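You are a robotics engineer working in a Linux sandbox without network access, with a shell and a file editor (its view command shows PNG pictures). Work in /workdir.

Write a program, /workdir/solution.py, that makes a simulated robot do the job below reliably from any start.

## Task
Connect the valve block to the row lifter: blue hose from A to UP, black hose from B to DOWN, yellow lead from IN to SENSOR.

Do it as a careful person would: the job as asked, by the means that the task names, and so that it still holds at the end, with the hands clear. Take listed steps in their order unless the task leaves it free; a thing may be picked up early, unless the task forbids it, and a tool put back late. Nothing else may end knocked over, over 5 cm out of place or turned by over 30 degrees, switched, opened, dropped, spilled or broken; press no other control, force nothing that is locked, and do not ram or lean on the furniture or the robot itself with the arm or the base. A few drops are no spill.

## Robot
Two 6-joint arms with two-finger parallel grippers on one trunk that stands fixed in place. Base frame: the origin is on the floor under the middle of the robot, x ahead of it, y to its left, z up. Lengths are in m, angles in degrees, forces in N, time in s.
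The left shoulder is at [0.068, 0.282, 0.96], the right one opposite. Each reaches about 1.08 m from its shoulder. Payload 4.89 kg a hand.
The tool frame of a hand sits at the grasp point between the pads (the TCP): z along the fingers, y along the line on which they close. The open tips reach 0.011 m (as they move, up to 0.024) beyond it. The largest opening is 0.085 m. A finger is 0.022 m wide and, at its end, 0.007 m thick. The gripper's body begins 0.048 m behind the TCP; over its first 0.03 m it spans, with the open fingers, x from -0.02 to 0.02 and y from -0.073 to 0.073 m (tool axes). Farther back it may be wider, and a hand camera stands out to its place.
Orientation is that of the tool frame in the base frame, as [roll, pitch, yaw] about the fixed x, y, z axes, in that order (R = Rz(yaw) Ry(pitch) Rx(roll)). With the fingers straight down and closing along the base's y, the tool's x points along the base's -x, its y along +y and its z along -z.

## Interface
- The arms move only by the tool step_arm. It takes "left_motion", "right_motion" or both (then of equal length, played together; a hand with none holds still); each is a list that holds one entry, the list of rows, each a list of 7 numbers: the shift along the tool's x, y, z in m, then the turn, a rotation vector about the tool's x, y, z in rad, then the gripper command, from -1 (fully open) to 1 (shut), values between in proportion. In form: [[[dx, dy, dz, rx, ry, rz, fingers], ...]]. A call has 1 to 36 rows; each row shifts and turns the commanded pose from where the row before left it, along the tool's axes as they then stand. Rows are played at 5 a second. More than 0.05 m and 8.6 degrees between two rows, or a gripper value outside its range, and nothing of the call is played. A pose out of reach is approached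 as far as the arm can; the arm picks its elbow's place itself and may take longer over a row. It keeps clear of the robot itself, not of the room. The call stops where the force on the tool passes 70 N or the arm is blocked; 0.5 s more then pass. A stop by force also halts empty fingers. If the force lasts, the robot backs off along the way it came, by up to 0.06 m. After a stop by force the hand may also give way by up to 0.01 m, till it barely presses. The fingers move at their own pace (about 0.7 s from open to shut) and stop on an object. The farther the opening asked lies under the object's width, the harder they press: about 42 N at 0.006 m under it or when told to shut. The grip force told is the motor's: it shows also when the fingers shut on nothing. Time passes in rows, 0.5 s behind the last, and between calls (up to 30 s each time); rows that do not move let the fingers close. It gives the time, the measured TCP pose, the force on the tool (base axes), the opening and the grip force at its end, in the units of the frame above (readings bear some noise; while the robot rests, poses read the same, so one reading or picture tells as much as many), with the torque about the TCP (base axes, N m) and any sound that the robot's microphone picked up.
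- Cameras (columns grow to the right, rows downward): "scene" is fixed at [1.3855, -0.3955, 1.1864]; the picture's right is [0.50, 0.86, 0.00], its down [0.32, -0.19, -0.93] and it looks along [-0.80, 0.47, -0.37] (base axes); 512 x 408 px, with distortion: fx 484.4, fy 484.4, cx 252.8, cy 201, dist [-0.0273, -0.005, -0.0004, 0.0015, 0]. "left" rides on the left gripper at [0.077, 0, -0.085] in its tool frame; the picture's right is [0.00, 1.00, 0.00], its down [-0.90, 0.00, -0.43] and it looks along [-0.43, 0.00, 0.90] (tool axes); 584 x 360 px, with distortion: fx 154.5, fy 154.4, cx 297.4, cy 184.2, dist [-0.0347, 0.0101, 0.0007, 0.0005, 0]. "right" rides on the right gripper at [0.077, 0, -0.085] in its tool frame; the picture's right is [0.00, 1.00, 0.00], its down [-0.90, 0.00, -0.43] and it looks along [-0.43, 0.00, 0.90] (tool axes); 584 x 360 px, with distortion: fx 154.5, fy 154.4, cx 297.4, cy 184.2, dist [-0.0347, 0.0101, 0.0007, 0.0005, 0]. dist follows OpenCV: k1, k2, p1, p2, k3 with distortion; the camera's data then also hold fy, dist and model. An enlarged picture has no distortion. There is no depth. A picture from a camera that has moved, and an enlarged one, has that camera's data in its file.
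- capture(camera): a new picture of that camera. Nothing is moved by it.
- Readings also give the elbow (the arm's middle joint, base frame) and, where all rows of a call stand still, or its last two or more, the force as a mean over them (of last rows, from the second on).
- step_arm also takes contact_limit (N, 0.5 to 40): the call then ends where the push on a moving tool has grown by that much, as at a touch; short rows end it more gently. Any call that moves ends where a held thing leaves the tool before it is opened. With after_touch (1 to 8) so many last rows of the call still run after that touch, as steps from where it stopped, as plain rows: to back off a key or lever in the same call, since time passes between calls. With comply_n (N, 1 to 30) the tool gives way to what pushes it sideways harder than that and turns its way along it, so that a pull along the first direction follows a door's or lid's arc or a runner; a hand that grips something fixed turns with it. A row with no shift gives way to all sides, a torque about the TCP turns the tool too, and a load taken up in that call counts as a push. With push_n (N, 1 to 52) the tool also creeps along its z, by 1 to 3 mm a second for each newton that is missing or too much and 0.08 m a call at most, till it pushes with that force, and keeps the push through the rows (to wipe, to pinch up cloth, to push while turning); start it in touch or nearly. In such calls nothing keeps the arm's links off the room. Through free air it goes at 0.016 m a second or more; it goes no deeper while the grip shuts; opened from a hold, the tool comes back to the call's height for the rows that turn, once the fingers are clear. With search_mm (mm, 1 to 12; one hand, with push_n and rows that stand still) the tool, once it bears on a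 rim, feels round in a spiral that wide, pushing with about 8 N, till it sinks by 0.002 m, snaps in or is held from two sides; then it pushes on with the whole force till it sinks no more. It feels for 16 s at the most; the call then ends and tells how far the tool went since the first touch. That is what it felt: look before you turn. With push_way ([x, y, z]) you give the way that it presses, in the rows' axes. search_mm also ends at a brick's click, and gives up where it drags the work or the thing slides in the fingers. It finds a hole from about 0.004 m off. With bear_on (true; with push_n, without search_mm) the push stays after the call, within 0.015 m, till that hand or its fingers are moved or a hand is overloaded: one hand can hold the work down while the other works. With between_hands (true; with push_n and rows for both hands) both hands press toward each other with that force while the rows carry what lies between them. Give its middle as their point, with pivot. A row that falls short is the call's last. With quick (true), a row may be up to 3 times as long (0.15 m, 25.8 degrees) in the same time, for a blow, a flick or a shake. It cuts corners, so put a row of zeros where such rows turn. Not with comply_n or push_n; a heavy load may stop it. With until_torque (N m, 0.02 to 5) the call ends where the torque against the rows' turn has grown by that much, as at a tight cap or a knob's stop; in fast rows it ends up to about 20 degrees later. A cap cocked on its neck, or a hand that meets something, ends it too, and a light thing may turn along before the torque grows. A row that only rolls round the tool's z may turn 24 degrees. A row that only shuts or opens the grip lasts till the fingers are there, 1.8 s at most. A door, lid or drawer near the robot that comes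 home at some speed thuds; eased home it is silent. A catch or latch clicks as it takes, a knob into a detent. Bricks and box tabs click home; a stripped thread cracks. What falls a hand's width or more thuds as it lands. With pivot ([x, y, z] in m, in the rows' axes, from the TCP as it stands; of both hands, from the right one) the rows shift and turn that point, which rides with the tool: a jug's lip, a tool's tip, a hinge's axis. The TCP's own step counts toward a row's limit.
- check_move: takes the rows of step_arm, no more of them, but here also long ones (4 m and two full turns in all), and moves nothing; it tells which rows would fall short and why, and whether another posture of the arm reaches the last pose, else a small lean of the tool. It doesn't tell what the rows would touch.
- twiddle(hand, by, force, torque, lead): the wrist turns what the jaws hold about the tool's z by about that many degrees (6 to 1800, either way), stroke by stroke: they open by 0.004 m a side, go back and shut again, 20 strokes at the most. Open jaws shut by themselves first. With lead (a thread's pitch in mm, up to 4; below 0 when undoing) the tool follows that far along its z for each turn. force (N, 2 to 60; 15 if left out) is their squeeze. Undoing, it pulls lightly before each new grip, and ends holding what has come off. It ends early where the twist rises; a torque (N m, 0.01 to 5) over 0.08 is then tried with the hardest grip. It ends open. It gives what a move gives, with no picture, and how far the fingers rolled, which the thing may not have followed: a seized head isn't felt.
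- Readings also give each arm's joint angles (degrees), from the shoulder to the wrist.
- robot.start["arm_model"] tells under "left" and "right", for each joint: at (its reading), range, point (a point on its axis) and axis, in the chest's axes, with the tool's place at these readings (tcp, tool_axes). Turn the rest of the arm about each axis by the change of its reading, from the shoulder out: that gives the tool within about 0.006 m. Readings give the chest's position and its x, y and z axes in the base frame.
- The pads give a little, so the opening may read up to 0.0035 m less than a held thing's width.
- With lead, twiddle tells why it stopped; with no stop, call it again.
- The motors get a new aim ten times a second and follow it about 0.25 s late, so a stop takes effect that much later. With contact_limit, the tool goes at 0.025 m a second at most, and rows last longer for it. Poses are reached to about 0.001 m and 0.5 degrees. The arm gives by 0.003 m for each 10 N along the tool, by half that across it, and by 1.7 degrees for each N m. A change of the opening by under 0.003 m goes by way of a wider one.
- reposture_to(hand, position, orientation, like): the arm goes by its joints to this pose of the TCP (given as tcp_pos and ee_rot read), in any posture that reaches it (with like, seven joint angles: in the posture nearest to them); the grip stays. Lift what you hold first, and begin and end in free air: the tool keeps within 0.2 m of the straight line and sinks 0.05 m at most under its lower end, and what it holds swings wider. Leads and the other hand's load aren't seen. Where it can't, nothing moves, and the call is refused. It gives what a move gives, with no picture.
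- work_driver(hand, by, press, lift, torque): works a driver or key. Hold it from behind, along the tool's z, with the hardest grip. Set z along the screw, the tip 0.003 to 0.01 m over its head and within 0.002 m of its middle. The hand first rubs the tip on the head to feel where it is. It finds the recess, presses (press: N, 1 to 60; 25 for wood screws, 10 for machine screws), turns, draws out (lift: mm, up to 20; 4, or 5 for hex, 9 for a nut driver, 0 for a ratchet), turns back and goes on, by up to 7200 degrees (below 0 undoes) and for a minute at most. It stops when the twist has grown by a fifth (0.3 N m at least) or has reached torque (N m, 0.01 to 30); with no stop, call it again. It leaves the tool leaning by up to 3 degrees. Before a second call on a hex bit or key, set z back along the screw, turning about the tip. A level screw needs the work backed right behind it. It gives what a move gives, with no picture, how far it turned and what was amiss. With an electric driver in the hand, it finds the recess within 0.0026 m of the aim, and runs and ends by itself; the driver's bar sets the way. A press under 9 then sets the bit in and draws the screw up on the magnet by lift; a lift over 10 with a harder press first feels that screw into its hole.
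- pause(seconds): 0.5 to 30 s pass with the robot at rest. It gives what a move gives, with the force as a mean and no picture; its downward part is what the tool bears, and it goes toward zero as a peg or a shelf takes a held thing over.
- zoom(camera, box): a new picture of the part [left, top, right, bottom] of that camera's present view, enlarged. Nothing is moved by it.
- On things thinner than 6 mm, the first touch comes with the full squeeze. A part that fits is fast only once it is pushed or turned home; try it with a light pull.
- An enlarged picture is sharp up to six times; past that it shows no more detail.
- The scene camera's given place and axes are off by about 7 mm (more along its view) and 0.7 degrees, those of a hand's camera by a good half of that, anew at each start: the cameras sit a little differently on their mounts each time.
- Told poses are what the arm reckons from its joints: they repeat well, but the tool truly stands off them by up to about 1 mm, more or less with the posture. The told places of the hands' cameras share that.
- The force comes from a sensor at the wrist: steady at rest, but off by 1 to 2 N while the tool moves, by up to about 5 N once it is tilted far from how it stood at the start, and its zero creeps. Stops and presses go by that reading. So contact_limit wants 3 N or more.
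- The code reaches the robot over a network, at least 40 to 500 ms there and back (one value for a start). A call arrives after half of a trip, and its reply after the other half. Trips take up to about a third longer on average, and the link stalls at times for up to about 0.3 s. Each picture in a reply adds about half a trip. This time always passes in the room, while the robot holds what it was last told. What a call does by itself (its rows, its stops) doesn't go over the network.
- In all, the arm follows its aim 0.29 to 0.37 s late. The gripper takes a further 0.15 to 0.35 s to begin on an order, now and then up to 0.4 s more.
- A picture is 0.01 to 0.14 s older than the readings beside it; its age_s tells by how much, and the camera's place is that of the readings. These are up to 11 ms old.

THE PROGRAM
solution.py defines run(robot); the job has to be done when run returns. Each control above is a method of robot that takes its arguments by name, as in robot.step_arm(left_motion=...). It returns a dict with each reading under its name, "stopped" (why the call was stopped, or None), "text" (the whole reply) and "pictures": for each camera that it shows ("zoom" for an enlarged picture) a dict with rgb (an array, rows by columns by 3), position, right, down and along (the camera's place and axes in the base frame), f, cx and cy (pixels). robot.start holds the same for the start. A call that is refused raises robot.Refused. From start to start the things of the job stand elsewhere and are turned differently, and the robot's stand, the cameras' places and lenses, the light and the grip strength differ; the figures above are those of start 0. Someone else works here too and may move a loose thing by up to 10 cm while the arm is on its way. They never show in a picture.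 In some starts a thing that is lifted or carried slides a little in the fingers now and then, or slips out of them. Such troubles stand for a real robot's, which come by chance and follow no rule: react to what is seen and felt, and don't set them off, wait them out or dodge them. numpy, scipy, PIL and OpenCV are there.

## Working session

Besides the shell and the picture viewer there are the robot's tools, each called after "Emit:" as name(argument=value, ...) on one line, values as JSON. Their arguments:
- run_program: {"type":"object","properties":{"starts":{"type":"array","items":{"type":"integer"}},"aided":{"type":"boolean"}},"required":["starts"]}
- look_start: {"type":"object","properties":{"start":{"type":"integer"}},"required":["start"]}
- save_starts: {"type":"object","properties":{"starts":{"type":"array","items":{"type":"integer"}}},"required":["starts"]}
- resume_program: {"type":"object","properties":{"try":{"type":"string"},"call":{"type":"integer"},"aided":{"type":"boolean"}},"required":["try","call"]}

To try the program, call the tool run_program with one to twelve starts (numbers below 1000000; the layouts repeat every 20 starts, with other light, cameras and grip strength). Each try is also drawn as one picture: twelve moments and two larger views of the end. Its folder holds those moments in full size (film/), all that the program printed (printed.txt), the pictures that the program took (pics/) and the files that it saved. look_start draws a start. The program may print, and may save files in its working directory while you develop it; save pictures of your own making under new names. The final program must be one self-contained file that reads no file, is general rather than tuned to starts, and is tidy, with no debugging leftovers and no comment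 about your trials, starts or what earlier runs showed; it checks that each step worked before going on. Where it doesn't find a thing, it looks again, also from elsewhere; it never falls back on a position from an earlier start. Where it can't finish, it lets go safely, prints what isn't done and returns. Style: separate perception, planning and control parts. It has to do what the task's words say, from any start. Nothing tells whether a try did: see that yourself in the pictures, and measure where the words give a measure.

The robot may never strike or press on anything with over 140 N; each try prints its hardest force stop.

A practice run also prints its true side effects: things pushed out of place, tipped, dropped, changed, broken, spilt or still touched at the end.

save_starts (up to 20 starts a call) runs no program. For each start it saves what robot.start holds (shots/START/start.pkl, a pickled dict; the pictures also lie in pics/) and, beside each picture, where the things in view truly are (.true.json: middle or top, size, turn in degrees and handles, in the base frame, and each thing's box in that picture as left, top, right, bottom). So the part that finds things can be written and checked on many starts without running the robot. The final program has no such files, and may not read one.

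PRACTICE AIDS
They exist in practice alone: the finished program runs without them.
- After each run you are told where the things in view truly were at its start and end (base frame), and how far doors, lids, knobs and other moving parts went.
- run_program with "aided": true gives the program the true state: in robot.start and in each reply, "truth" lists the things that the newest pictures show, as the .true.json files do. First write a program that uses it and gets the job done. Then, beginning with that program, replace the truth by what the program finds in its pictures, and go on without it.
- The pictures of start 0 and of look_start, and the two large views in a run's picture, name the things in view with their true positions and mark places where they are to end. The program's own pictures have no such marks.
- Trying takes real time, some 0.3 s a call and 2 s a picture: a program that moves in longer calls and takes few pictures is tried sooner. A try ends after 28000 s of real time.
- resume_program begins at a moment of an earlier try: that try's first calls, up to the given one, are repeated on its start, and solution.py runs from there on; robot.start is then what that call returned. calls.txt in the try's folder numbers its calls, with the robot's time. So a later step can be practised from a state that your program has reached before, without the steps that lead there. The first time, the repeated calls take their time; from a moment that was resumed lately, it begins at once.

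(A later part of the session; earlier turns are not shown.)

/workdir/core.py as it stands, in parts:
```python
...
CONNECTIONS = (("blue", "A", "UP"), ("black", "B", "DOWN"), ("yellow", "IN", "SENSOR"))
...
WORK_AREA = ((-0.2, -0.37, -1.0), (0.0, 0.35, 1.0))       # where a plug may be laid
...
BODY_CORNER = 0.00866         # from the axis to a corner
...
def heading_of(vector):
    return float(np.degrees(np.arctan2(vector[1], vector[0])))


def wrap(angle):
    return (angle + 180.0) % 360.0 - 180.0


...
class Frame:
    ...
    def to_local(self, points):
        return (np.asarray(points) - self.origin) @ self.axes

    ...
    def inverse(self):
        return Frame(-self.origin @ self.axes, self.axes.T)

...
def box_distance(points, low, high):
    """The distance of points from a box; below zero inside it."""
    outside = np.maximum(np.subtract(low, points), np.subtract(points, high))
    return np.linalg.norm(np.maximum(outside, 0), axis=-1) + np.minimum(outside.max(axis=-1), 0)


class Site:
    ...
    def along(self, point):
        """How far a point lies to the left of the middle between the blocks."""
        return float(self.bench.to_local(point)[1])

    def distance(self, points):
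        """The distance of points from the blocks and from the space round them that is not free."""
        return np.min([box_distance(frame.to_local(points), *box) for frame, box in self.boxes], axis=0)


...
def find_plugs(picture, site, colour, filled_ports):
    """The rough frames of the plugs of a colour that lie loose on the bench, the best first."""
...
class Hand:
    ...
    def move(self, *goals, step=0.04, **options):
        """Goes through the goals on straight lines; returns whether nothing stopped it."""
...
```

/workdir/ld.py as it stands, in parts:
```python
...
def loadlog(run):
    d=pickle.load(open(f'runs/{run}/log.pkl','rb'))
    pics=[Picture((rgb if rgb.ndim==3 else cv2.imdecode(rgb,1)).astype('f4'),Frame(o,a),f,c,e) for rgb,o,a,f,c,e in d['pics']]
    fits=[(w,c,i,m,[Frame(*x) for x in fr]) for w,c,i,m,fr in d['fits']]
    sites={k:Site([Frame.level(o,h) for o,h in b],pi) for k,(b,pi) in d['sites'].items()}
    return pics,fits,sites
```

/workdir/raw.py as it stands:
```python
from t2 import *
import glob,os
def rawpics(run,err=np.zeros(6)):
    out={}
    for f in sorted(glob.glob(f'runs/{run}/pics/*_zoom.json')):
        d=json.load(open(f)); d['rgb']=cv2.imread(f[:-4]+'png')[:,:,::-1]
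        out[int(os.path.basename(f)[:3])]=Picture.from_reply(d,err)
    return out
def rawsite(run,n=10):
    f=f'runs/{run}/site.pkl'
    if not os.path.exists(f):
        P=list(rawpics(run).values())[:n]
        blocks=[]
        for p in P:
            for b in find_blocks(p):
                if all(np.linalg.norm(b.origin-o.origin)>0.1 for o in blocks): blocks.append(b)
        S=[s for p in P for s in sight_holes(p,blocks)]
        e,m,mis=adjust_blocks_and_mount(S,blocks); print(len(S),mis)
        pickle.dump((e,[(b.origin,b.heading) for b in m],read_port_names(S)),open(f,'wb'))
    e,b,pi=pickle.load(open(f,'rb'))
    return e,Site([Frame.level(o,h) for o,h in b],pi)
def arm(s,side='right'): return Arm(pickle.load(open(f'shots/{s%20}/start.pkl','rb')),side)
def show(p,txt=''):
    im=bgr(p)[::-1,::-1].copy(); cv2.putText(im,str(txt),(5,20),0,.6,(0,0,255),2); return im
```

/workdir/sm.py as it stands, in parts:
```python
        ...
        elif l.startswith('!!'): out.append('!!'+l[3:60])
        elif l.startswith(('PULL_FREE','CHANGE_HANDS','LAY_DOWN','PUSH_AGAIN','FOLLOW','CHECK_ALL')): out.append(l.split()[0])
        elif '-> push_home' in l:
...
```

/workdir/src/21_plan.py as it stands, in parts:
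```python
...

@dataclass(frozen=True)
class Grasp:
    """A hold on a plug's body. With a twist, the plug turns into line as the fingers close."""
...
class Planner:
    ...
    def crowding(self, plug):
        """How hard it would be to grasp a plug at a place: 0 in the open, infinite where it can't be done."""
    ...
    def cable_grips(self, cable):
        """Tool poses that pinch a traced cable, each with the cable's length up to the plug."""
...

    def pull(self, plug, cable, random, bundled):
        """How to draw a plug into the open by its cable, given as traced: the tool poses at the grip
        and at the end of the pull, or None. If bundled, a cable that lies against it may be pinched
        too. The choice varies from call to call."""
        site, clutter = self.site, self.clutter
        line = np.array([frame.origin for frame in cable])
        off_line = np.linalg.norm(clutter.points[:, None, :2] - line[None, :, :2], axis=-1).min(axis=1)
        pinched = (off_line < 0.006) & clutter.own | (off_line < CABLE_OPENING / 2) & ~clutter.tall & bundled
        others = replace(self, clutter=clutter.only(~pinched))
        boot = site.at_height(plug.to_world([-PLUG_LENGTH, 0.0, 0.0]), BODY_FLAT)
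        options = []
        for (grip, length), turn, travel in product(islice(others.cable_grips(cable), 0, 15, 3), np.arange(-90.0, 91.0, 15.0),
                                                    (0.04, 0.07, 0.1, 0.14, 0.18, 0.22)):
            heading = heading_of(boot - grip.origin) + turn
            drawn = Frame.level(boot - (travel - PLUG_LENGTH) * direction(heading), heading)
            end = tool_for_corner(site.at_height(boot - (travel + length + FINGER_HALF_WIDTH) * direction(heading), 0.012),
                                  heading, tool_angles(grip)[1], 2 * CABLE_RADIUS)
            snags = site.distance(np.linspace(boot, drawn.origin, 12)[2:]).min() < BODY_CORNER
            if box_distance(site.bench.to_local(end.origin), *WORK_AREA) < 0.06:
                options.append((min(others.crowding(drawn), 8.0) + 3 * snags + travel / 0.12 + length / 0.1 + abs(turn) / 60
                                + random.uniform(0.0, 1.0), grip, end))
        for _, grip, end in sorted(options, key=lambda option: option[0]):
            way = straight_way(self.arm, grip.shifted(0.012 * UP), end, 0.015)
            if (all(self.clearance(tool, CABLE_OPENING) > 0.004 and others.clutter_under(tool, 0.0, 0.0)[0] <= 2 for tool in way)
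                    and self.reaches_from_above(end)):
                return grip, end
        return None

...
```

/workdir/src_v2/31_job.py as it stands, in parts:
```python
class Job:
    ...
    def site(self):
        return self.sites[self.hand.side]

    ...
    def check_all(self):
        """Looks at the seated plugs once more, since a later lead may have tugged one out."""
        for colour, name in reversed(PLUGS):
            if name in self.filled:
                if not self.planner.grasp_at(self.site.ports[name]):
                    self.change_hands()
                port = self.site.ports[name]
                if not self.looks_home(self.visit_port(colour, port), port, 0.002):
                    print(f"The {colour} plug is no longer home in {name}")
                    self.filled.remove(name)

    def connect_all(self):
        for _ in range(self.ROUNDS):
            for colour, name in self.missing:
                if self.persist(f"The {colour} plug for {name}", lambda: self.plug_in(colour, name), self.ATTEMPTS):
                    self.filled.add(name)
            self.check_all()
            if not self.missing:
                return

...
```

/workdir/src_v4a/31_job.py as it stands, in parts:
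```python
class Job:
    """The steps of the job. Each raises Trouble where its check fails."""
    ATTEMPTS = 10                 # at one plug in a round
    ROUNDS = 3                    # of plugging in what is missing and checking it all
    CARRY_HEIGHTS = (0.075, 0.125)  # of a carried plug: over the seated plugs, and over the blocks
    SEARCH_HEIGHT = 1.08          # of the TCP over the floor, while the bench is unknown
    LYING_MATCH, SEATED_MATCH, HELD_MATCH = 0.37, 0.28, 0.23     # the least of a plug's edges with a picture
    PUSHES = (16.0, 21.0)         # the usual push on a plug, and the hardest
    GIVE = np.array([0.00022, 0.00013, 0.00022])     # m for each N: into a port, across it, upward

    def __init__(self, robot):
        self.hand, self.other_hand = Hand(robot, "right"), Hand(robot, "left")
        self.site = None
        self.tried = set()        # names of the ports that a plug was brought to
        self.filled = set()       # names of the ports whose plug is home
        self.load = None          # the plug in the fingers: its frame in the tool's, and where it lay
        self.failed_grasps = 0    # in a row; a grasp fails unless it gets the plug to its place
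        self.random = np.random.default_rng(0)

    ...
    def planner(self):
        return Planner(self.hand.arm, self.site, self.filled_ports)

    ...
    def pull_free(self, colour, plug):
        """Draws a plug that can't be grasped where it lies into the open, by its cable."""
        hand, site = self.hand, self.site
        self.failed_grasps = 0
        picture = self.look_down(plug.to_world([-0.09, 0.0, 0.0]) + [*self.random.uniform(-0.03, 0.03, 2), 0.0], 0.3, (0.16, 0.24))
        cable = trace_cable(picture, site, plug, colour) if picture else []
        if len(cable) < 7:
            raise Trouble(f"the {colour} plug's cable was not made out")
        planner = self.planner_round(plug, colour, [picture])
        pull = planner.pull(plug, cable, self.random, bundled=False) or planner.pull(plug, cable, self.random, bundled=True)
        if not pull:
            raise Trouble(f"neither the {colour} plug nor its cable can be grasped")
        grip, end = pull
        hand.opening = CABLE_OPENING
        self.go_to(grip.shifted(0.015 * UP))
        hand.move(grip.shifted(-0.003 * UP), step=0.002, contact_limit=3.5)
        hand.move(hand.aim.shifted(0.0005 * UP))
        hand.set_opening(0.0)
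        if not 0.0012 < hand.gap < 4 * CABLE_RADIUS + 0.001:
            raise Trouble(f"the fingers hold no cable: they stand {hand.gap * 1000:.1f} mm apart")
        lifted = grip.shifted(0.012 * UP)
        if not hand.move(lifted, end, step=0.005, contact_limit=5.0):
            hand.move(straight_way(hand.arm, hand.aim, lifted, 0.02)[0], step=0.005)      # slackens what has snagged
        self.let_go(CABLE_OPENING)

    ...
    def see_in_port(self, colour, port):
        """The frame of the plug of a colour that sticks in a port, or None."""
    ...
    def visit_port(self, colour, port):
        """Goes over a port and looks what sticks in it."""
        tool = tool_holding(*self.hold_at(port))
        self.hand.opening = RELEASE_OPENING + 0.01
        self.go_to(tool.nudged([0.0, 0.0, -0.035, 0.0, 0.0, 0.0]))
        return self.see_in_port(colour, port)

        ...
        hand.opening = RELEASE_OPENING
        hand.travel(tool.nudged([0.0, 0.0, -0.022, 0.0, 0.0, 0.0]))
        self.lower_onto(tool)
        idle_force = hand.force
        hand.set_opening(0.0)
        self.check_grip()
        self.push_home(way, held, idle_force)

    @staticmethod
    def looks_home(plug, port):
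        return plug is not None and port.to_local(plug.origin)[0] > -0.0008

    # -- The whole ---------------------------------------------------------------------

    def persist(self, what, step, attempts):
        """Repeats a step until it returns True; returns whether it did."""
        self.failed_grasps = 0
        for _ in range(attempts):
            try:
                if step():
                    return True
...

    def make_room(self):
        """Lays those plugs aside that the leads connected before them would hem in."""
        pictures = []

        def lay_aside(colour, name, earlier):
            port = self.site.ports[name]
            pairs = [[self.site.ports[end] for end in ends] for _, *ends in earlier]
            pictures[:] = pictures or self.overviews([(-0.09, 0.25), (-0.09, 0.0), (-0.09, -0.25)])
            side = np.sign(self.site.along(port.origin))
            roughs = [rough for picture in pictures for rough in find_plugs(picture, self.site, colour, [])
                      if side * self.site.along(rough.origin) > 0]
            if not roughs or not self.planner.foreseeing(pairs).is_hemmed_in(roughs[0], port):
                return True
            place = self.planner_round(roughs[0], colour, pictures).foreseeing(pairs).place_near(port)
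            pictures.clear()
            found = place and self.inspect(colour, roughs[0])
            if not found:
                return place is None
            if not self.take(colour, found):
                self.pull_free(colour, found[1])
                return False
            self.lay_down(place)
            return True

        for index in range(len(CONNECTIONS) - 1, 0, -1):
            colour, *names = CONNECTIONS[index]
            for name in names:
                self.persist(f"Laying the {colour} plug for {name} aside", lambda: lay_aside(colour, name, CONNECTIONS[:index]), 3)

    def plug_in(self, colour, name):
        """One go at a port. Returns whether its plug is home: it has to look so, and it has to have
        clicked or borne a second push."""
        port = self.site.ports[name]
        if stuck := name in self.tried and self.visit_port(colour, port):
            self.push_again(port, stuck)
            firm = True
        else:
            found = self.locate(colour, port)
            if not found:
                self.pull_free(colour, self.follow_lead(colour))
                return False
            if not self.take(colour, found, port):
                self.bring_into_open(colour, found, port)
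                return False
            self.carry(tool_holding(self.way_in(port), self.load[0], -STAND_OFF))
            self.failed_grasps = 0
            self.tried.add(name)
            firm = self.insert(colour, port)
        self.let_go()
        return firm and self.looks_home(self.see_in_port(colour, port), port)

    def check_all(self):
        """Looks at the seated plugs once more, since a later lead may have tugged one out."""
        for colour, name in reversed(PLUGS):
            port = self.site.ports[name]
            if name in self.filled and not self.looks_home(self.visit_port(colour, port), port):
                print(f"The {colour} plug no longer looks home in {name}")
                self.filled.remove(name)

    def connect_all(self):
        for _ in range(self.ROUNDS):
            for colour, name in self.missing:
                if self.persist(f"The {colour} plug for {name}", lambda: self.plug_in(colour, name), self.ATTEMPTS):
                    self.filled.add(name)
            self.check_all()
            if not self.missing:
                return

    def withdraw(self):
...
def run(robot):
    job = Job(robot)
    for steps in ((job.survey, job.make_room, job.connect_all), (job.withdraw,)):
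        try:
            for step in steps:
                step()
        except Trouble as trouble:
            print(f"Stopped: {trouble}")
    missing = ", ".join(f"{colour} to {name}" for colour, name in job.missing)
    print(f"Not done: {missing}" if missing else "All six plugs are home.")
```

View /workdir/v/a.png

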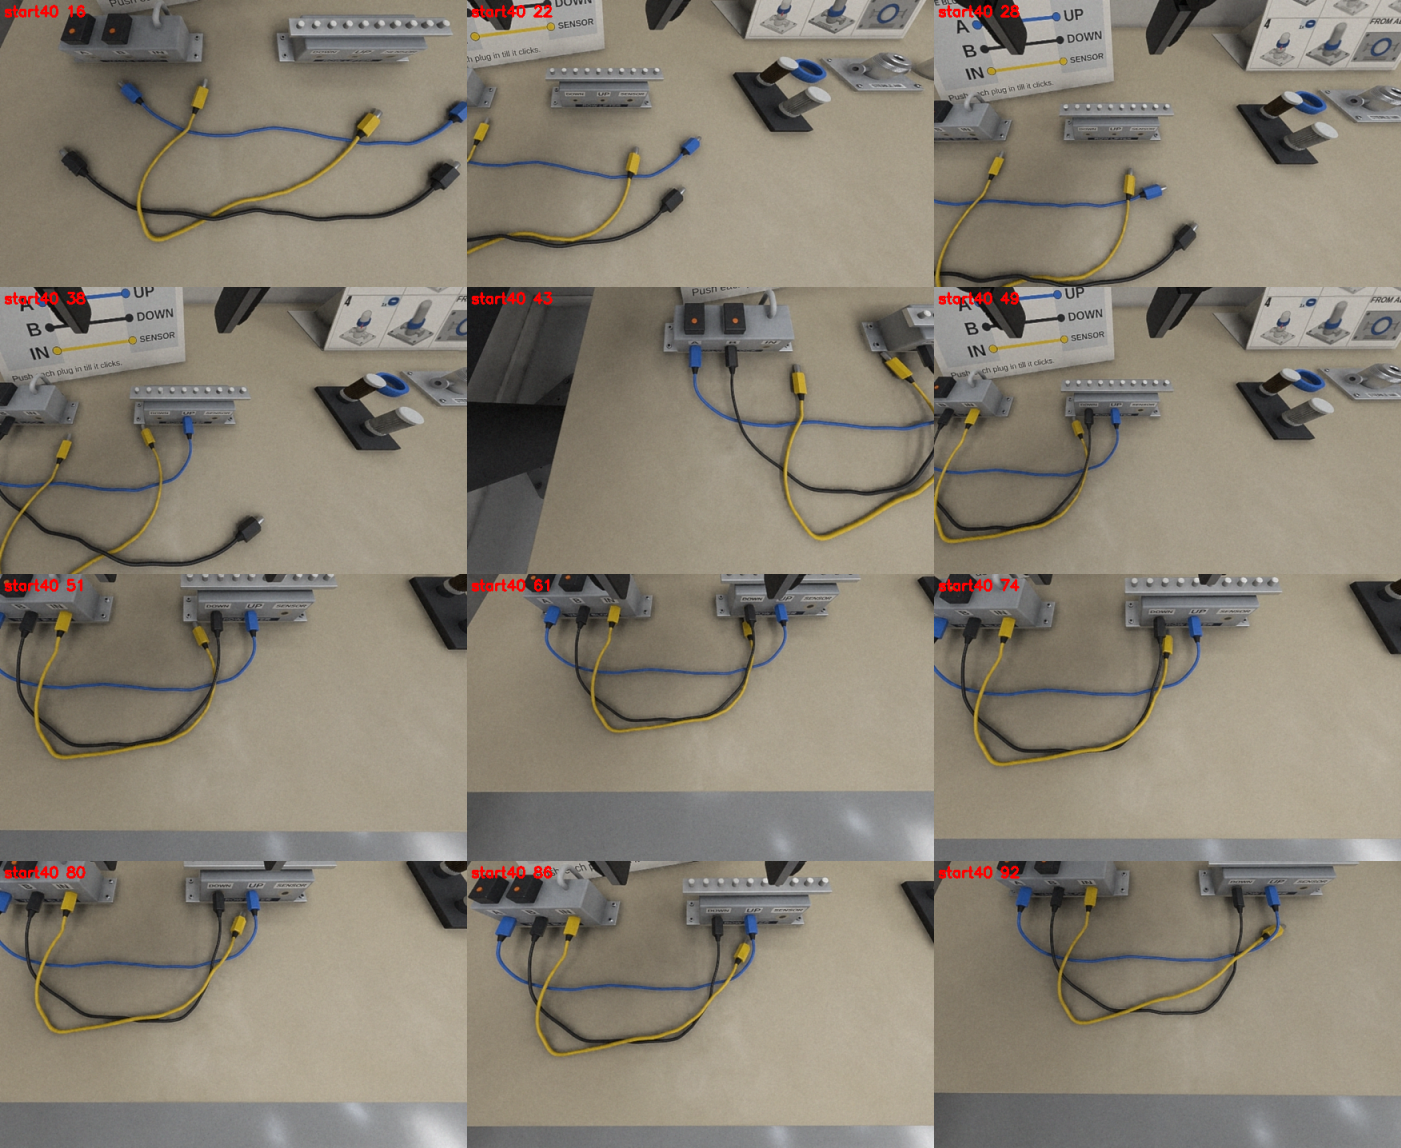

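```bash
cd /workdir && cat > t19.py <<'E'
from raw import *
import re,sys
for run in sys.argv[1:]:
    pics,fits,sites=loadlog(run); site=sites['right']
    L=open(f'runs/{run}/log.txt').read().split('\n')
    stage='init'; seen={}; pulls={}
    for l in L:
        if l.startswith('PLUG_IN'): stage=l.split("'")[3]
        if l.startswith('PULL_FREE'): pulls[stage]=pulls.get(stage,0)+1
        m=re.match(r'   find (\w+) pic (\d+)',l)
        if m and (stage not in seen or stage=='init'): seen.setdefault(stage,[]).append(int(m[2]))
    def at(ids,side):
        for i in ids:
            r=[site.bench.inverse()@p for p in find_plugs(pics[i],site,'yellow',[]) if side*site.along(p.origin)>0]
            r=[p for p in r]
            if r: return f'({r[0].origin[0]*1e3:.0f},{r[0].origin[1]*1e3:.0f},{r[0].heading:.0f})'
        return '-'
    last=sorted(set(seen['init']))[-3:]
    print(run,'IN:',at(last,1),at(seen['B'],1),at(seen['IN'],1),'| SENSOR:',at(last[::-1],-1),at(seen['DOWN'],-1),at(seen['SENSOR'],-1),pulls)
E
python3 t19.py $(ls runs | grep -E '^01[68]_')
```

```text
016_start20 IN: (-38,54,-20) (-48,73,-20) (-12,73,-20) | SENSOR: (-77,-191,-50) (-48,-177,-60) (-50,-177,-60) {'SENSOR': 3}
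016_start21 IN: (-40,64,15) (-49,70,-5) (-56,80,15) | SENSOR: (-52,-278,-15) (-51,-278,-15) (-53,-281,-35) {}
016_start22 IN: (-26,29,15) (-43,140,-5) (-44,142,5) | SENSOR: (-43,-235,5) (-32,-176,-45) - {'IN': 2, 'SENSOR': 2}
016_start24 IN: (-52,97,-5) (-52,96,-5) (-52,95,-5) | SENSOR: (-66,-219,-25) (-66,-219,-25) (-66,-220,-25) {}
016_start26 IN: (-42,64,15) (-41,65,15) (-35,71,15) | SENSOR: (-9,-314,-25) (-8,-314,-25) (-20,-306,-55) {}
016_start29 IN: (-29,43,-35) (-21,31,-45) - | SENSOR: (-32,-241,-65) (-12,-245,-25) (-24,-182,-55) {'DOWN': 1, 'IN': 1, 'SENSOR': 1}
016_start35 IN: (-45,82,-5) (-22,86,-25) (-42,120,-5) | SENSOR: (-118,-150,-15) (-118,-150,-15) (-118,-150,-15) {}
016_start37 IN: (-60,165,85) (-60,166,85) (-60,188,85) | SENSOR: (-83,-272,-45) (-95,-247,-65) (-171,-170,-115) {'DOWN': 1, 'IN': 1}
016_start49 IN: (-29,42,-35) (-13,59,-35) (-13,101,-15) | SENSOR: (-32,-241,-65) (-10,-245,-25) (-9,-246,-25) {}
016_start52 IN: (-36,57,-5) (-13,109,25) (-13,109,25) | SENSOR: (-49,-216,25) (-27,-222,-115) (-31,-220,-115) {'UP': 1, 'SENSOR': 2}
018_start40 IN: (-35,55,-10) (-33,60,0) (-32,56,-10) | SENSOR: (-84,-213,-30) (-11,-81,30) (-9,-84,20) {'SENSOR': 11}
018_start42 IN: (-27,29,15) (-36,124,5) (-40,123,-5) | SENSOR: (-42,-235,5) (-50,-161,155) (-25,-175,-45) {'SENSOR': 4}
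018_start43 IN: (-42,48,-35) (-23,114,-5) (-14,118,-5) | SENSOR: (-75,-218,-65) (-71,-218,-55) (-62,-223,-35) {}
018_start45 IN: (-40,67,25) (-42,205,75) (-43,207,75) | SENSOR: (-72,-244,-35) (-70,-251,-45) (-62,-317,-55) {'IN': 1}
018_start47 IN: (-34,60,-15) (-35,60,-15) (-26,64,-5) | SENSOR: (-39,-246,-5) (-38,-247,-5) (-33,-223,-115) {'SENSOR': 3}
018_start48 IN: (-38,52,-25) (-12,64,-25) (-12,64,-25) | SENSOR: (-61,-252,-65) (-43,-257,-35) (-44,-272,-55) {}
018_start55 IN: (-43,88,-5) (-24,92,-25) (-25,119,15) | SENSOR: (-118,-150,-15) (-118,-149,-15) (-118,-150,-15) {'DOWN': 2}
018_start57 IN: (-64,165,85) (-64,166,85) (-64,178,85) | SENSOR: (-80,-270,-45) (-91,-251,-65) (-122,-306,-95) {'IN': 1}
018_start69 IN: (-43,140,-35) (-12,151,-25) - | SENSOR: (-104,-107,-25) (-91,-122,-5) - {'init': 1, 'IN': 1, 'SENSOR': 1}
018_start72 IN: (-39,59,-5) (-24,68,5) (-25,68,5) | SENSOR: (-50,-218,15) (-51,-228,5) (-13,-187,5) {'UP': 1, 'SENSOR': 1}
```

```bash
cd /workdir && ls runs/018_start40 runs/018_start40/film | head -40; grep -n -E "see_in_port|depth" runs/018_start40/log.txt | cut -c1-200 | tail -48
```

```text
runs/018_start40:
calls.txt
film
film.png
log.pkl
log.txt
pics
printed.txt
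solution.py

runs/018_start40/film:
00_0s.png
01_39s.png
02_85s.png
03_112s.png
04_160s.png
05_231s.png
06_327s.png
07_450s.png
08_621s.png
09_728s.png
10_855s.png
11_966s.png
274:   fit see_in_port black pic42 m=0.56 B(1,-110,37.4 h0) | vs guess [3.8, 0.2, -0.7] [-1.3, 0.4, 0.0]
275:   fit see_in_port black pic42 m=0.33 B(1,-110,38.0 h0) | vs guess [3.5, 0.2, -0.3] [22.3, -0.9, 0.6]
276:  -> depth [ 0.8  0.2 -0.7]
326:   fit see_in_port yellow pic48 m=0.56 B(0,110,37.1 h-0) | vs guess [4.0, 0.1, -0.7] [-0.1, 0.5, -0.3]
327:   fit see_in_port yellow pic48 m=0.41 B(1,110,36.8 h-0) | vs guess [4.3, -0.4, -0.9] [26.5, 0.3, -0.4]
328:  -> depth [ 1.   0.1 -0.7]
643:   fit see_in_port yellow pic96 m=0.56 B(-1,110,38.0 h2) | vs guess [2.6, -0.2, 0.1] [-1.1, 0.3, 2.1]
644:   fit see_in_port yellow pic96 m=0.56 B(-1,110,38.0 h2) | vs guess [2.5, -0.1, 0.2] [29.0, 1.4, 1.6]
645:  -> depth [-0.4 -0.2  0.1]
650:   fit see_in_port black pic97 m=0.55 B(-0,-110,37.3 h-0) | vs guess [2.1, 0.2, -0.8] [4.0, -0.0, -0.4]
651:   fit see_in_port black pic97 m=0.55 B(-0,-110,37.3 h-0) | vs guess [2.1, -0.2, -0.8] [-26.0, -0.2, -0.3]
652:  -> depth [-0.9  0.2 -0.8]
658:   fit see_in_port black pic98 m=0.52 B(1,160,37.2 h-0) | vs guess [4.2, 0.3, -0.7] [-0.3, 0.1, -0.0]
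659:   fit see_in_port black pic98 m=0.52 B(1,160,37.2 h-0) | vs guess [4.2, -0.1, -0.7] [-30.3, 0.1, -0.1]
660:  -> depth [ 1.2  0.3 -0.7]
665:   fit see_in_port blue pic99 m=0.55 B(1,-160,37.6 h0) | vs guess [3.3, -0.1, -0.5] [-7.9, 0.7, 0.4]
666:   fit see_in_port blue pic99 m=0.55 B(1,-160,37.7 h0) | vs guess [3.3, -0.3, -0.4] [22.0, 0.9, 0.0]
667:  -> depth [ 0.3 -0.1 -0.5]
672:   fit see_in_port blue pic100 m=0.54 B(0,210,37.5 h0) | vs guess [3.7, 0.0, -0.3] [-4.4, 0.4, 0.2]
673:   fit see_in_port blue pic100 m=0.54 B(0,210,37.5 h0) | vs guess [3.7, -0.1, -0.3] [25.6, 0.5, -0.0]
674:  -> depth [ 0.7  0.  -0.3]
681:   fit see_in_port black pic101 m=0.55 B(-1,-110,37.7 h-0) | vs guess [1.9, 0.1, -0.5] [4.3, 0.1, -0.4]
682:   fit see_in_port black pic101 m=0.55 B(-1,-110,37.7 h-0) | vs guess [1.9, -0.1, -0.5] [-25.7, -0.1, -0.4]
683:  -> depth [-1.1  0.1 -0.5]
699:   fit see_in_port black pic102 m=0.55 B(1,-110,37.6 h-0) | vs guess [3.8, 0.2, -0.6] [4.8, 0.6, 0.0]
700:   fit see_in_port black pic102 m=0.55 B(1,-110,37.6 h0) | vs guess [3.7, -0.1, -0.5] [-25.2, 0.5, -0.3]
701:  -> depth [ 0.8  0.2 -0.6]
776:   fit see_in_port yellow pic110 m=0.59 B(2,-210,37.8 h-1) | vs guess [4.2, -0.1, -0.3] [-24.7, 0.8, -0.5]
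777:   fit see_in_port yellow pic110 m=0.59 B(2,-210,37.9 h-1) | vs guess [4.2, -0.2, -0.2] [5.2, 0.4, -0.8]
778:  -> depth [ 1.2 -0.1 -0.3]
785:   fit see_in_port yellow pic111 m=0.59 B(2,-210,37.8 h-1) | vs guess [4.2, -0.3, -0.4] [-24.7, 0.8, -0.6]
786:   fit see_in_port yellow pic111 m=0.59 B(2,-210,37.8 h-1) | vs guess [4.2, -0.4, -0.1] [5.3, 0.4, -0.9]
787:  -> depth [ 1.2 -0.3 -0.3]
793:   fit see_in_port yellow pic112 m=0.55 B(-1,110,37.5 h2) | vs guess [2.8, -0.2, -0.4] [-2.6, 0.1, 1.7]
794:   fit see_in_port yellow pic112 m=0.55 B(-1,110,37.5 h2) | vs guess [2.7, -0.3, -0.2] [27.4, 1.0, 1.4]
795:  -> depth [-0.2 -0.2 -0.4]
801:   fit see_in_port black pic113 m=0.56 B(2,-110,37.5 h0) | vs guess [4.0, 0.2, -0.6] [4.7, 0.5, 0.0]
802:   fit see_in_port black pic113 m=0.56 B(2,-110,37.5 h0) | vs guess [4.0, -0.2, -0.6] [-25.3, 0.5, -0.2]
803:  -> depth [ 1.   0.2 -0.6]
810:   fit see_in_port black pic114 m=0.52 B(0,160,37.3 h0) | vs guess [3.9, 0.3, -0.6] [-0.1, 0.1, 0.1]
811:   fit see_in_port black pic114 m=0.18 B(1,160,38.4 h-0) | vs guess [4.2, 0.1, 0.5] [7.0, -3.4, 1.6]
812:  -> depth [ 0.9  0.3 -0.6]
819:   fit see_in_port blue pic115 m=0.52 B(1,-160,37.4 h-2) | vs guess [3.4, 0.3, -0.7] [-7.7, -0.5, -1.8]
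820:   fit see_in_port blue pic115 m=0.52 B(1,-160,37.5 h-2) | vs guess [3.4, -0.1, -0.8] [22.3, -1.3, -1.4]
821:  -> depth [ 0.4  0.3 -0.7]
828:   fit see_in_port blue pic116 m=0.54 B(-0,210,37.6 h2) | vs guess [3.4, -0.2, -0.2] [-4.3, 0.4, 1.8]
829:   fit see_in_port blue pic116 m=0.54 B(-0,210,37.6 h2) | vs guess [3.4, -0.3, -0.1] [25.7, 1.2, 1.3]
830:  -> depth [ 0.4 -0.2 -0.2]
```

```bash
cd /workdir && sed -n 66,82p runs/018_start40/log.txt | cut -c1-260; grep -h -c "did not arrive" runs/01[3-8]*/printed.txt | sort | uniq -c; grep -h "did not arrive" runs/01[3-8]*/printed.txt; sed -n 1,400p runs/018_start40/calls.txt | grep -n -i -E "short|reach" | head
```

```text
  t=118.5 r n=1 [] [-88.1, -169.4, 31.5] h=-50.9 t=8.3 F=[0.6, -0.3, 3.0] gap=0.0164 miss=1.4  
LAY_DOWN []
CARRY []
  t=126.3 r n=35 ['cont'] [-101.2, -201.7, 42.5] h=-25.3 t=9.3 F=[0.7, -0.7, -0.1] gap=0.0164 miss=0.6  
  t=128.6 r n=9 ['cont'] [-101.5, -201.7, 32.0] h=-25.3 t=9.3 F=[0.5, -0.4, 1.2] gap=0.0164 miss=0.0 stopped in row 8 (right hand): the force on the tool changed by as much as was asked; the commanded pose now lies on the row's line, as far along as the tool g
LET_GO []
  t=129.9 r n=1 [] [-101.5, -201.7, 32.0] h=-25.3 t=9.3 F=[0.7, -0.3, 0.4] gap=0.0281 miss=0.0  
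  t=131.5 r n=4 [] [-105.8, -199.9, 61.3] h=-25.3 t=9.3 F=[0.7, -0.2, -0.2] gap=0.0281 miss=0.4  
  t=132.8 r n=5 [] [-106.1, -198.4, 122.5] h=-25.3 t=9.5 F=[0.8, -0.5, -0.2] gap=0.0281 miss=12.6  
FREE_HAND []
  t=134.3 r n=3 [] [-107.0, -197.4, 134.7] h=-25.3 t=9.5 F=[0.6, -1.0, -0.7] gap=0.0281 miss=1.4  
  t=135.8 r n=3 [] [-106.9, -197.4, 134.6] h=-25.3 t=9.5 F=[0.8, -0.6, -0.8] gap=0.0281 miss=1.4  
  t=139.4 r n=14 [] [-5.8, 238.8, 257.7] h=0.0 t=0.1 F=[-0.4, -0.1, 0.4] gap=0.0853 miss=2.4  
  t=140.8 r n=3 [] [-5.5, 240.1, 254.9] h=0.0 t=0.1 F=[0.1, 0.1, 0.5] gap=0.0853 miss=0.7  
  t=143.2 r n=8 [] [-1.8, 0.6, 255.3] h=0.0 t=-0.1 F=[0.2, 0.1, 0.1] gap=0.0853 miss=0.4  
  t=145.6 r n=6 [] [-69.9, -120.0, 278.3] h=0.1 t=14.8 F=[0.6, -0.1, -0.6] gap=0.0853 miss=0.6  
   find black pic 20 ['B(-125,230,7.5 h60)']
     37 0
      1 1
Laying the black plug for B aside: the right hand did not arrive: out of reach
```

```bash
cd /workdir && rm -rf src_v4b && cp -r src src_v4b && python3 - <<'E'
def sub(p,pairs):
    s=open(p).read()
    for a,b in pairs:
        assert s.count(a)==1,(p,a,s.count(a))
        s=s.replace(a,b)
    open(p,'w').write(s)
sub('src/21_plan.py',[
('''    def pull(self, plug, cable, random, bundled):
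        """How to draw a plug into the open by its cable, given as traced: the tool poses at the grip
        and at the end of the pull, or None. If bundled, a cable that lies against it may be pinched
        too. The choice varies from call to call."""
''','''    def pull(self, plug, cable, snags, random, bundled):
        """How to draw a plug into the open by its cable, given as traced: the tool poses at the grip
        and at the end of the pull, or None. If bundled, a cable that lies against it may be pinched
        too. The choice varies from call to call, and shuns pulls like those that have snagged."""
'''),
('''        for (grip, length), turn, travel in product(islice(others.cable_grips(cable), 0, 15, 3), np.arange(-90.0, 91.0, 15.0),
                                                    (0.04, 0.07, 0.1, 0.14, 0.18, 0.22)):
''','''        grips = islice(others.cable_grips(cable), 0, 15 + 6 * len(snags), 3)
        for (grip, length), turn, travel in product(grips, np.arange(-90.0, 91.0, 15.0), (0.04, 0.07, 0.1, 0.14, 0.18, 0.22)):
'''),
('''            snags = site.distance(np.linspace(boot, drawn.origin, 12)[2:]).min() < BODY_CORNER
            if box_distance(site.bench.to_local(end.origin), *WORK_AREA) < 0.06:
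                options.append((min(others.crowding(drawn), 8.0) + 3 * snags + travel / 0.12 + length / 0.1 + abs(turn) / 60
                                + random.uniform(0.0, 1.0), grip, end))
''','''            if box_distance(site.bench.to_local(end.origin), *WORK_AREA) < 0.06:
                catches = site.distance(np.linspace(boot, drawn.origin, 12)[2:]).min() < BODY_CORNER
                risk = 3 * catches + 4 * sum(likeness((grip, end), snag) for snag in snags)
                effort = travel / 0.12 + length / 0.1 + abs(turn) / 60
                options.append((min(others.crowding(drawn), 8.0) + risk + effort + random.uniform(0.0, 1.0), grip, end))
'''),
('''@dataclass(frozen=True)
class Planner:''','''def likeness(pull, other):
    """How alike two pulls are, each given by its first and last tool pose: from 0 to 1."""
    ways = [heading_of(end.origin - grip.origin) for grip, end in (pull, other)]
    apart = np.linalg.norm(pull[0].origin - other[0].origin)
    return float(np.exp(-(wrap(ways[0] - ways[1]) / 50) ** 2 - (apart / 0.1) ** 2))


@dataclass(frozen=True)
class Planner:'''),
])
sub('src/31_job.py',[
('''    ROUNDS = 3                    # of plugging in what is missing and checking it all
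''','''    ROUNDS = 3                    # of checking it all and plugging in what is missing
'''),
('''    GIVE = np''','''    HOME_DEPTH = -0.0008          # the least depth in its port at which a plug's front is seen when home
    SLIP = 0.0009                 # a plug that is seen this much farther out than before gets another push
    GIVE = np'''),
('''        self.filled = set()       # names of the ports whose plug is home
''','''        self.filled = {}          # names of the ports whose plug is home, with its depth as seen then
'''),
('''        self.random = np''','''        self.snags = []           # the pulls at the present plug's cable that were stopped
        self.random = np'''),
('''        pull = planner.pull(plug, cable, self.random, bundled=False) or planner.pull(plug, cable, self.random, bundled=True)
''','''        pulls = (planner.pull(plug, cable, self.snags, self.random, bundled) for bundled in (False, True))
        pull = next(filter(None, pulls), None)
'''),
('''        if not hand.move(lifted, end, step=0.005, contact_limit=5.0):
''','''        if not hand.move(lifted, end, step=0.005, contact_limit=5.0):
            self.snags.append(pull)
'''),
('''    @staticmethod
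    def looks_home(plug, port):
        return plug is not None and port.to_local(plug.origin)[0] > -0.0008

''','''    @staticmethod
    def depth_in(port, plug):
        return port.to_local(plug.origin)[0] if plug else -np.inf

'''),
('''        self.failed_grasps = 0
        for _ in range(attempts):''','''        self.failed_grasps, self.snags = 0, []
        for _ in range(attempts):'''),
('''    def make_room(self):
        """Lays those plugs aside that the leads connected before them would hem in."""
''','''    def make_room(self, turn):
        """Before a lead's turn, lays those later plugs aside that the leads before them would hem in."""
'''),
('''range(len(CONNECTIONS) - 1, 0, -1)''','''range(len(CONNECTIONS) - 1, turn, -1)'''),
('''        return firm and self.looks_home(self.see_in_port(colour, port), port)
''','''        if firm and (depth := self.depth_in(port, self.see_in_port(colour, port))) > self.HOME_DEPTH:
            self.filled[name] = depth
        return name in self.filled

    def connect(self, plugs):
        for colour, name in plugs:
            self.persist(f"The {colour} plug for {name}", lambda: self.plug_in(colour, name), self.ATTEMPTS)
'''),
('''            if name in self.filled and not self.looks_home(self.visit_port(colour, port), port):
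                print(f"The {colour} plug no longer looks home in {name}")
                self.filled.remove(name)

    def connect_all(self):
        for _ in range(self.ROUNDS):
            for colour, name in self.missing:
                if self.persist(f"The {colour} plug for {name}", lambda: self.plug_in(colour, name), self.ATTEMPTS):
                    self.filled.add(name)
            self.check_all()
            if not self.missing:
                return
''','''            if name in self.filled:
                depth = self.depth_in(port, self.visit_port(colour, port))
                if depth < max(self.HOME_DEPTH, self.filled[name] - self.SLIP):
                    print(f"The {colour} plug in {name} needs another push")
                    del self.filled[name]

    def connect_all(self):
        for turn, (colour, *names) in enumerate(CONNECTIONS):
            self.make_room(turn)
            self.connect([(colour, name) for name in names])
        for _ in range(self.ROUNDS):
            self.check_all()
            if not self.missing:
                return
            self.connect(self.missing)
'''),
('''(job.survey, job.make_room, job.connect_all)''','''(job.survey, job.connect_all)'''),
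])
E
sed -i "s/'PULL_FREE','CHANGE_HANDS'/'MAKE_ROOM','PULL_FREE','CHANGE_HANDS'/" sm.py
./build.sh d_log.py; sed -n '/def make_room/,$p' src/31_job.py
```

```text
    def make_room(self, turn):
        """Before a lead's turn, lays those later plugs aside that the leads before them would hem in."""
        pictures = []

        def lay_aside(colour, name, earlier):
            port = self.site.ports[name]
            pairs = [[self.site.ports[end] for end in ends] for _, *ends in earlier]
            pictures[:] = pictures or self.overviews([(-0.09, 0.25), (-0.09, 0.0), (-0.09, -0.25)])
            side = np.sign(self.site.along(port.origin))
            roughs = [rough for picture in pictures for rough in find_plugs(picture, self.site, colour, [])
                      if side * self.site.along(rough.origin) > 0]
            if not roughs or not self.planner.foreseeing(pairs).is_hemmed_in(roughs[0], port):
                return True
            place = self.planner_round(roughs[0], colour, pictures).foreseeing(pairs).place_near(port)
            pictures.clear()
            found = place and self.inspect(colour, roughs[0])
            if not found:
                return place is None
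            if not self.take(colour, found):
                self.pull_free(colour, found[1])
                return False
            self.lay_down(place)
            return True

        for index in range(len(CONNECTIONS) - 1, turn, -1):
            colour, *names = CONNECTIONS[index]
            for name in names:
                self.persist(f"Laying the {colour} plug for {name} aside", lambda: lay_aside(colour, name, CONNECTIONS[:index]), 3)

    def plug_in(self, colour, name):
        """One go at a port. Returns whether its plug is home: it has to look so, and it has to have
        clicked or borne a second push."""
        port = self.site.ports[name]
        if stuck := name in self.tried and self.visit_port(colour, port):
            self.push_again(port, stuck)
            firm = True
        else:
            found = self.locate(colour, port)
            if not found:
                self.pull_free(colour, self.follow_lead(colour))
                return False
            if not self.take(colour, found, port):
                self.bring_into_open(colour, found, port)
                return False
            self.carry(tool_holding(self.way_in(port), self.load[0], -STAND_OFF))
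            self.failed_grasps = 0
            self.tried.add(name)
            firm = self.insert(colour, port)
        self.let_go()
        if firm and (depth := self.depth_in(port, self.see_in_port(colour, port))) > self.HOME_DEPTH:
            self.filled[name] = depth
        return name in self.filled

    def connect(self, plugs):
        for colour, name in plugs:
            self.persist(f"The {colour} plug for {name}", lambda: self.plug_in(colour, name), self.ATTEMPTS)

    def check_all(self):
        """Looks at the seated plugs once more, since a later lead may have tugged one out."""
        for colour, name in reversed(PLUGS):
            port = self.site.ports[name]
            if name in self.filled:
                depth = self.depth_in(port, self.visit_port(colour, port))
                if depth < max(self.HOME_DEPTH, self.filled[name] - self.SLIP):
                    print(f"The {colour} plug in {name} needs another push")
                    del self.filled[name]

    def connect_all(self):
        for turn, (colour, *names) in enumerate(CONNECTIONS):
            self.make_room(turn)
            self.connect([(colour, name) for name in names])
        for _ in range(self.ROUNDS):
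            self.check_all()
            if not self.missing:
                return
            self.connect(self.missing)

    def withdraw(self):
        if self.site:
            self.free_hand()
            self.hover()


def run(robot):
    job = Job(robot)
    for steps in ((job.survey, job.connect_all), (job.withdraw,)):
        try:
            for step in steps:
                step()
        except Trouble as trouble:
            print(f"Stopped: {trouble}")
    missing = ", ".join(f"{colour} to {name}" for colour, name in job.missing)
    print(f"Not done: {missing}" if missing else "All six plugs are home.")
```

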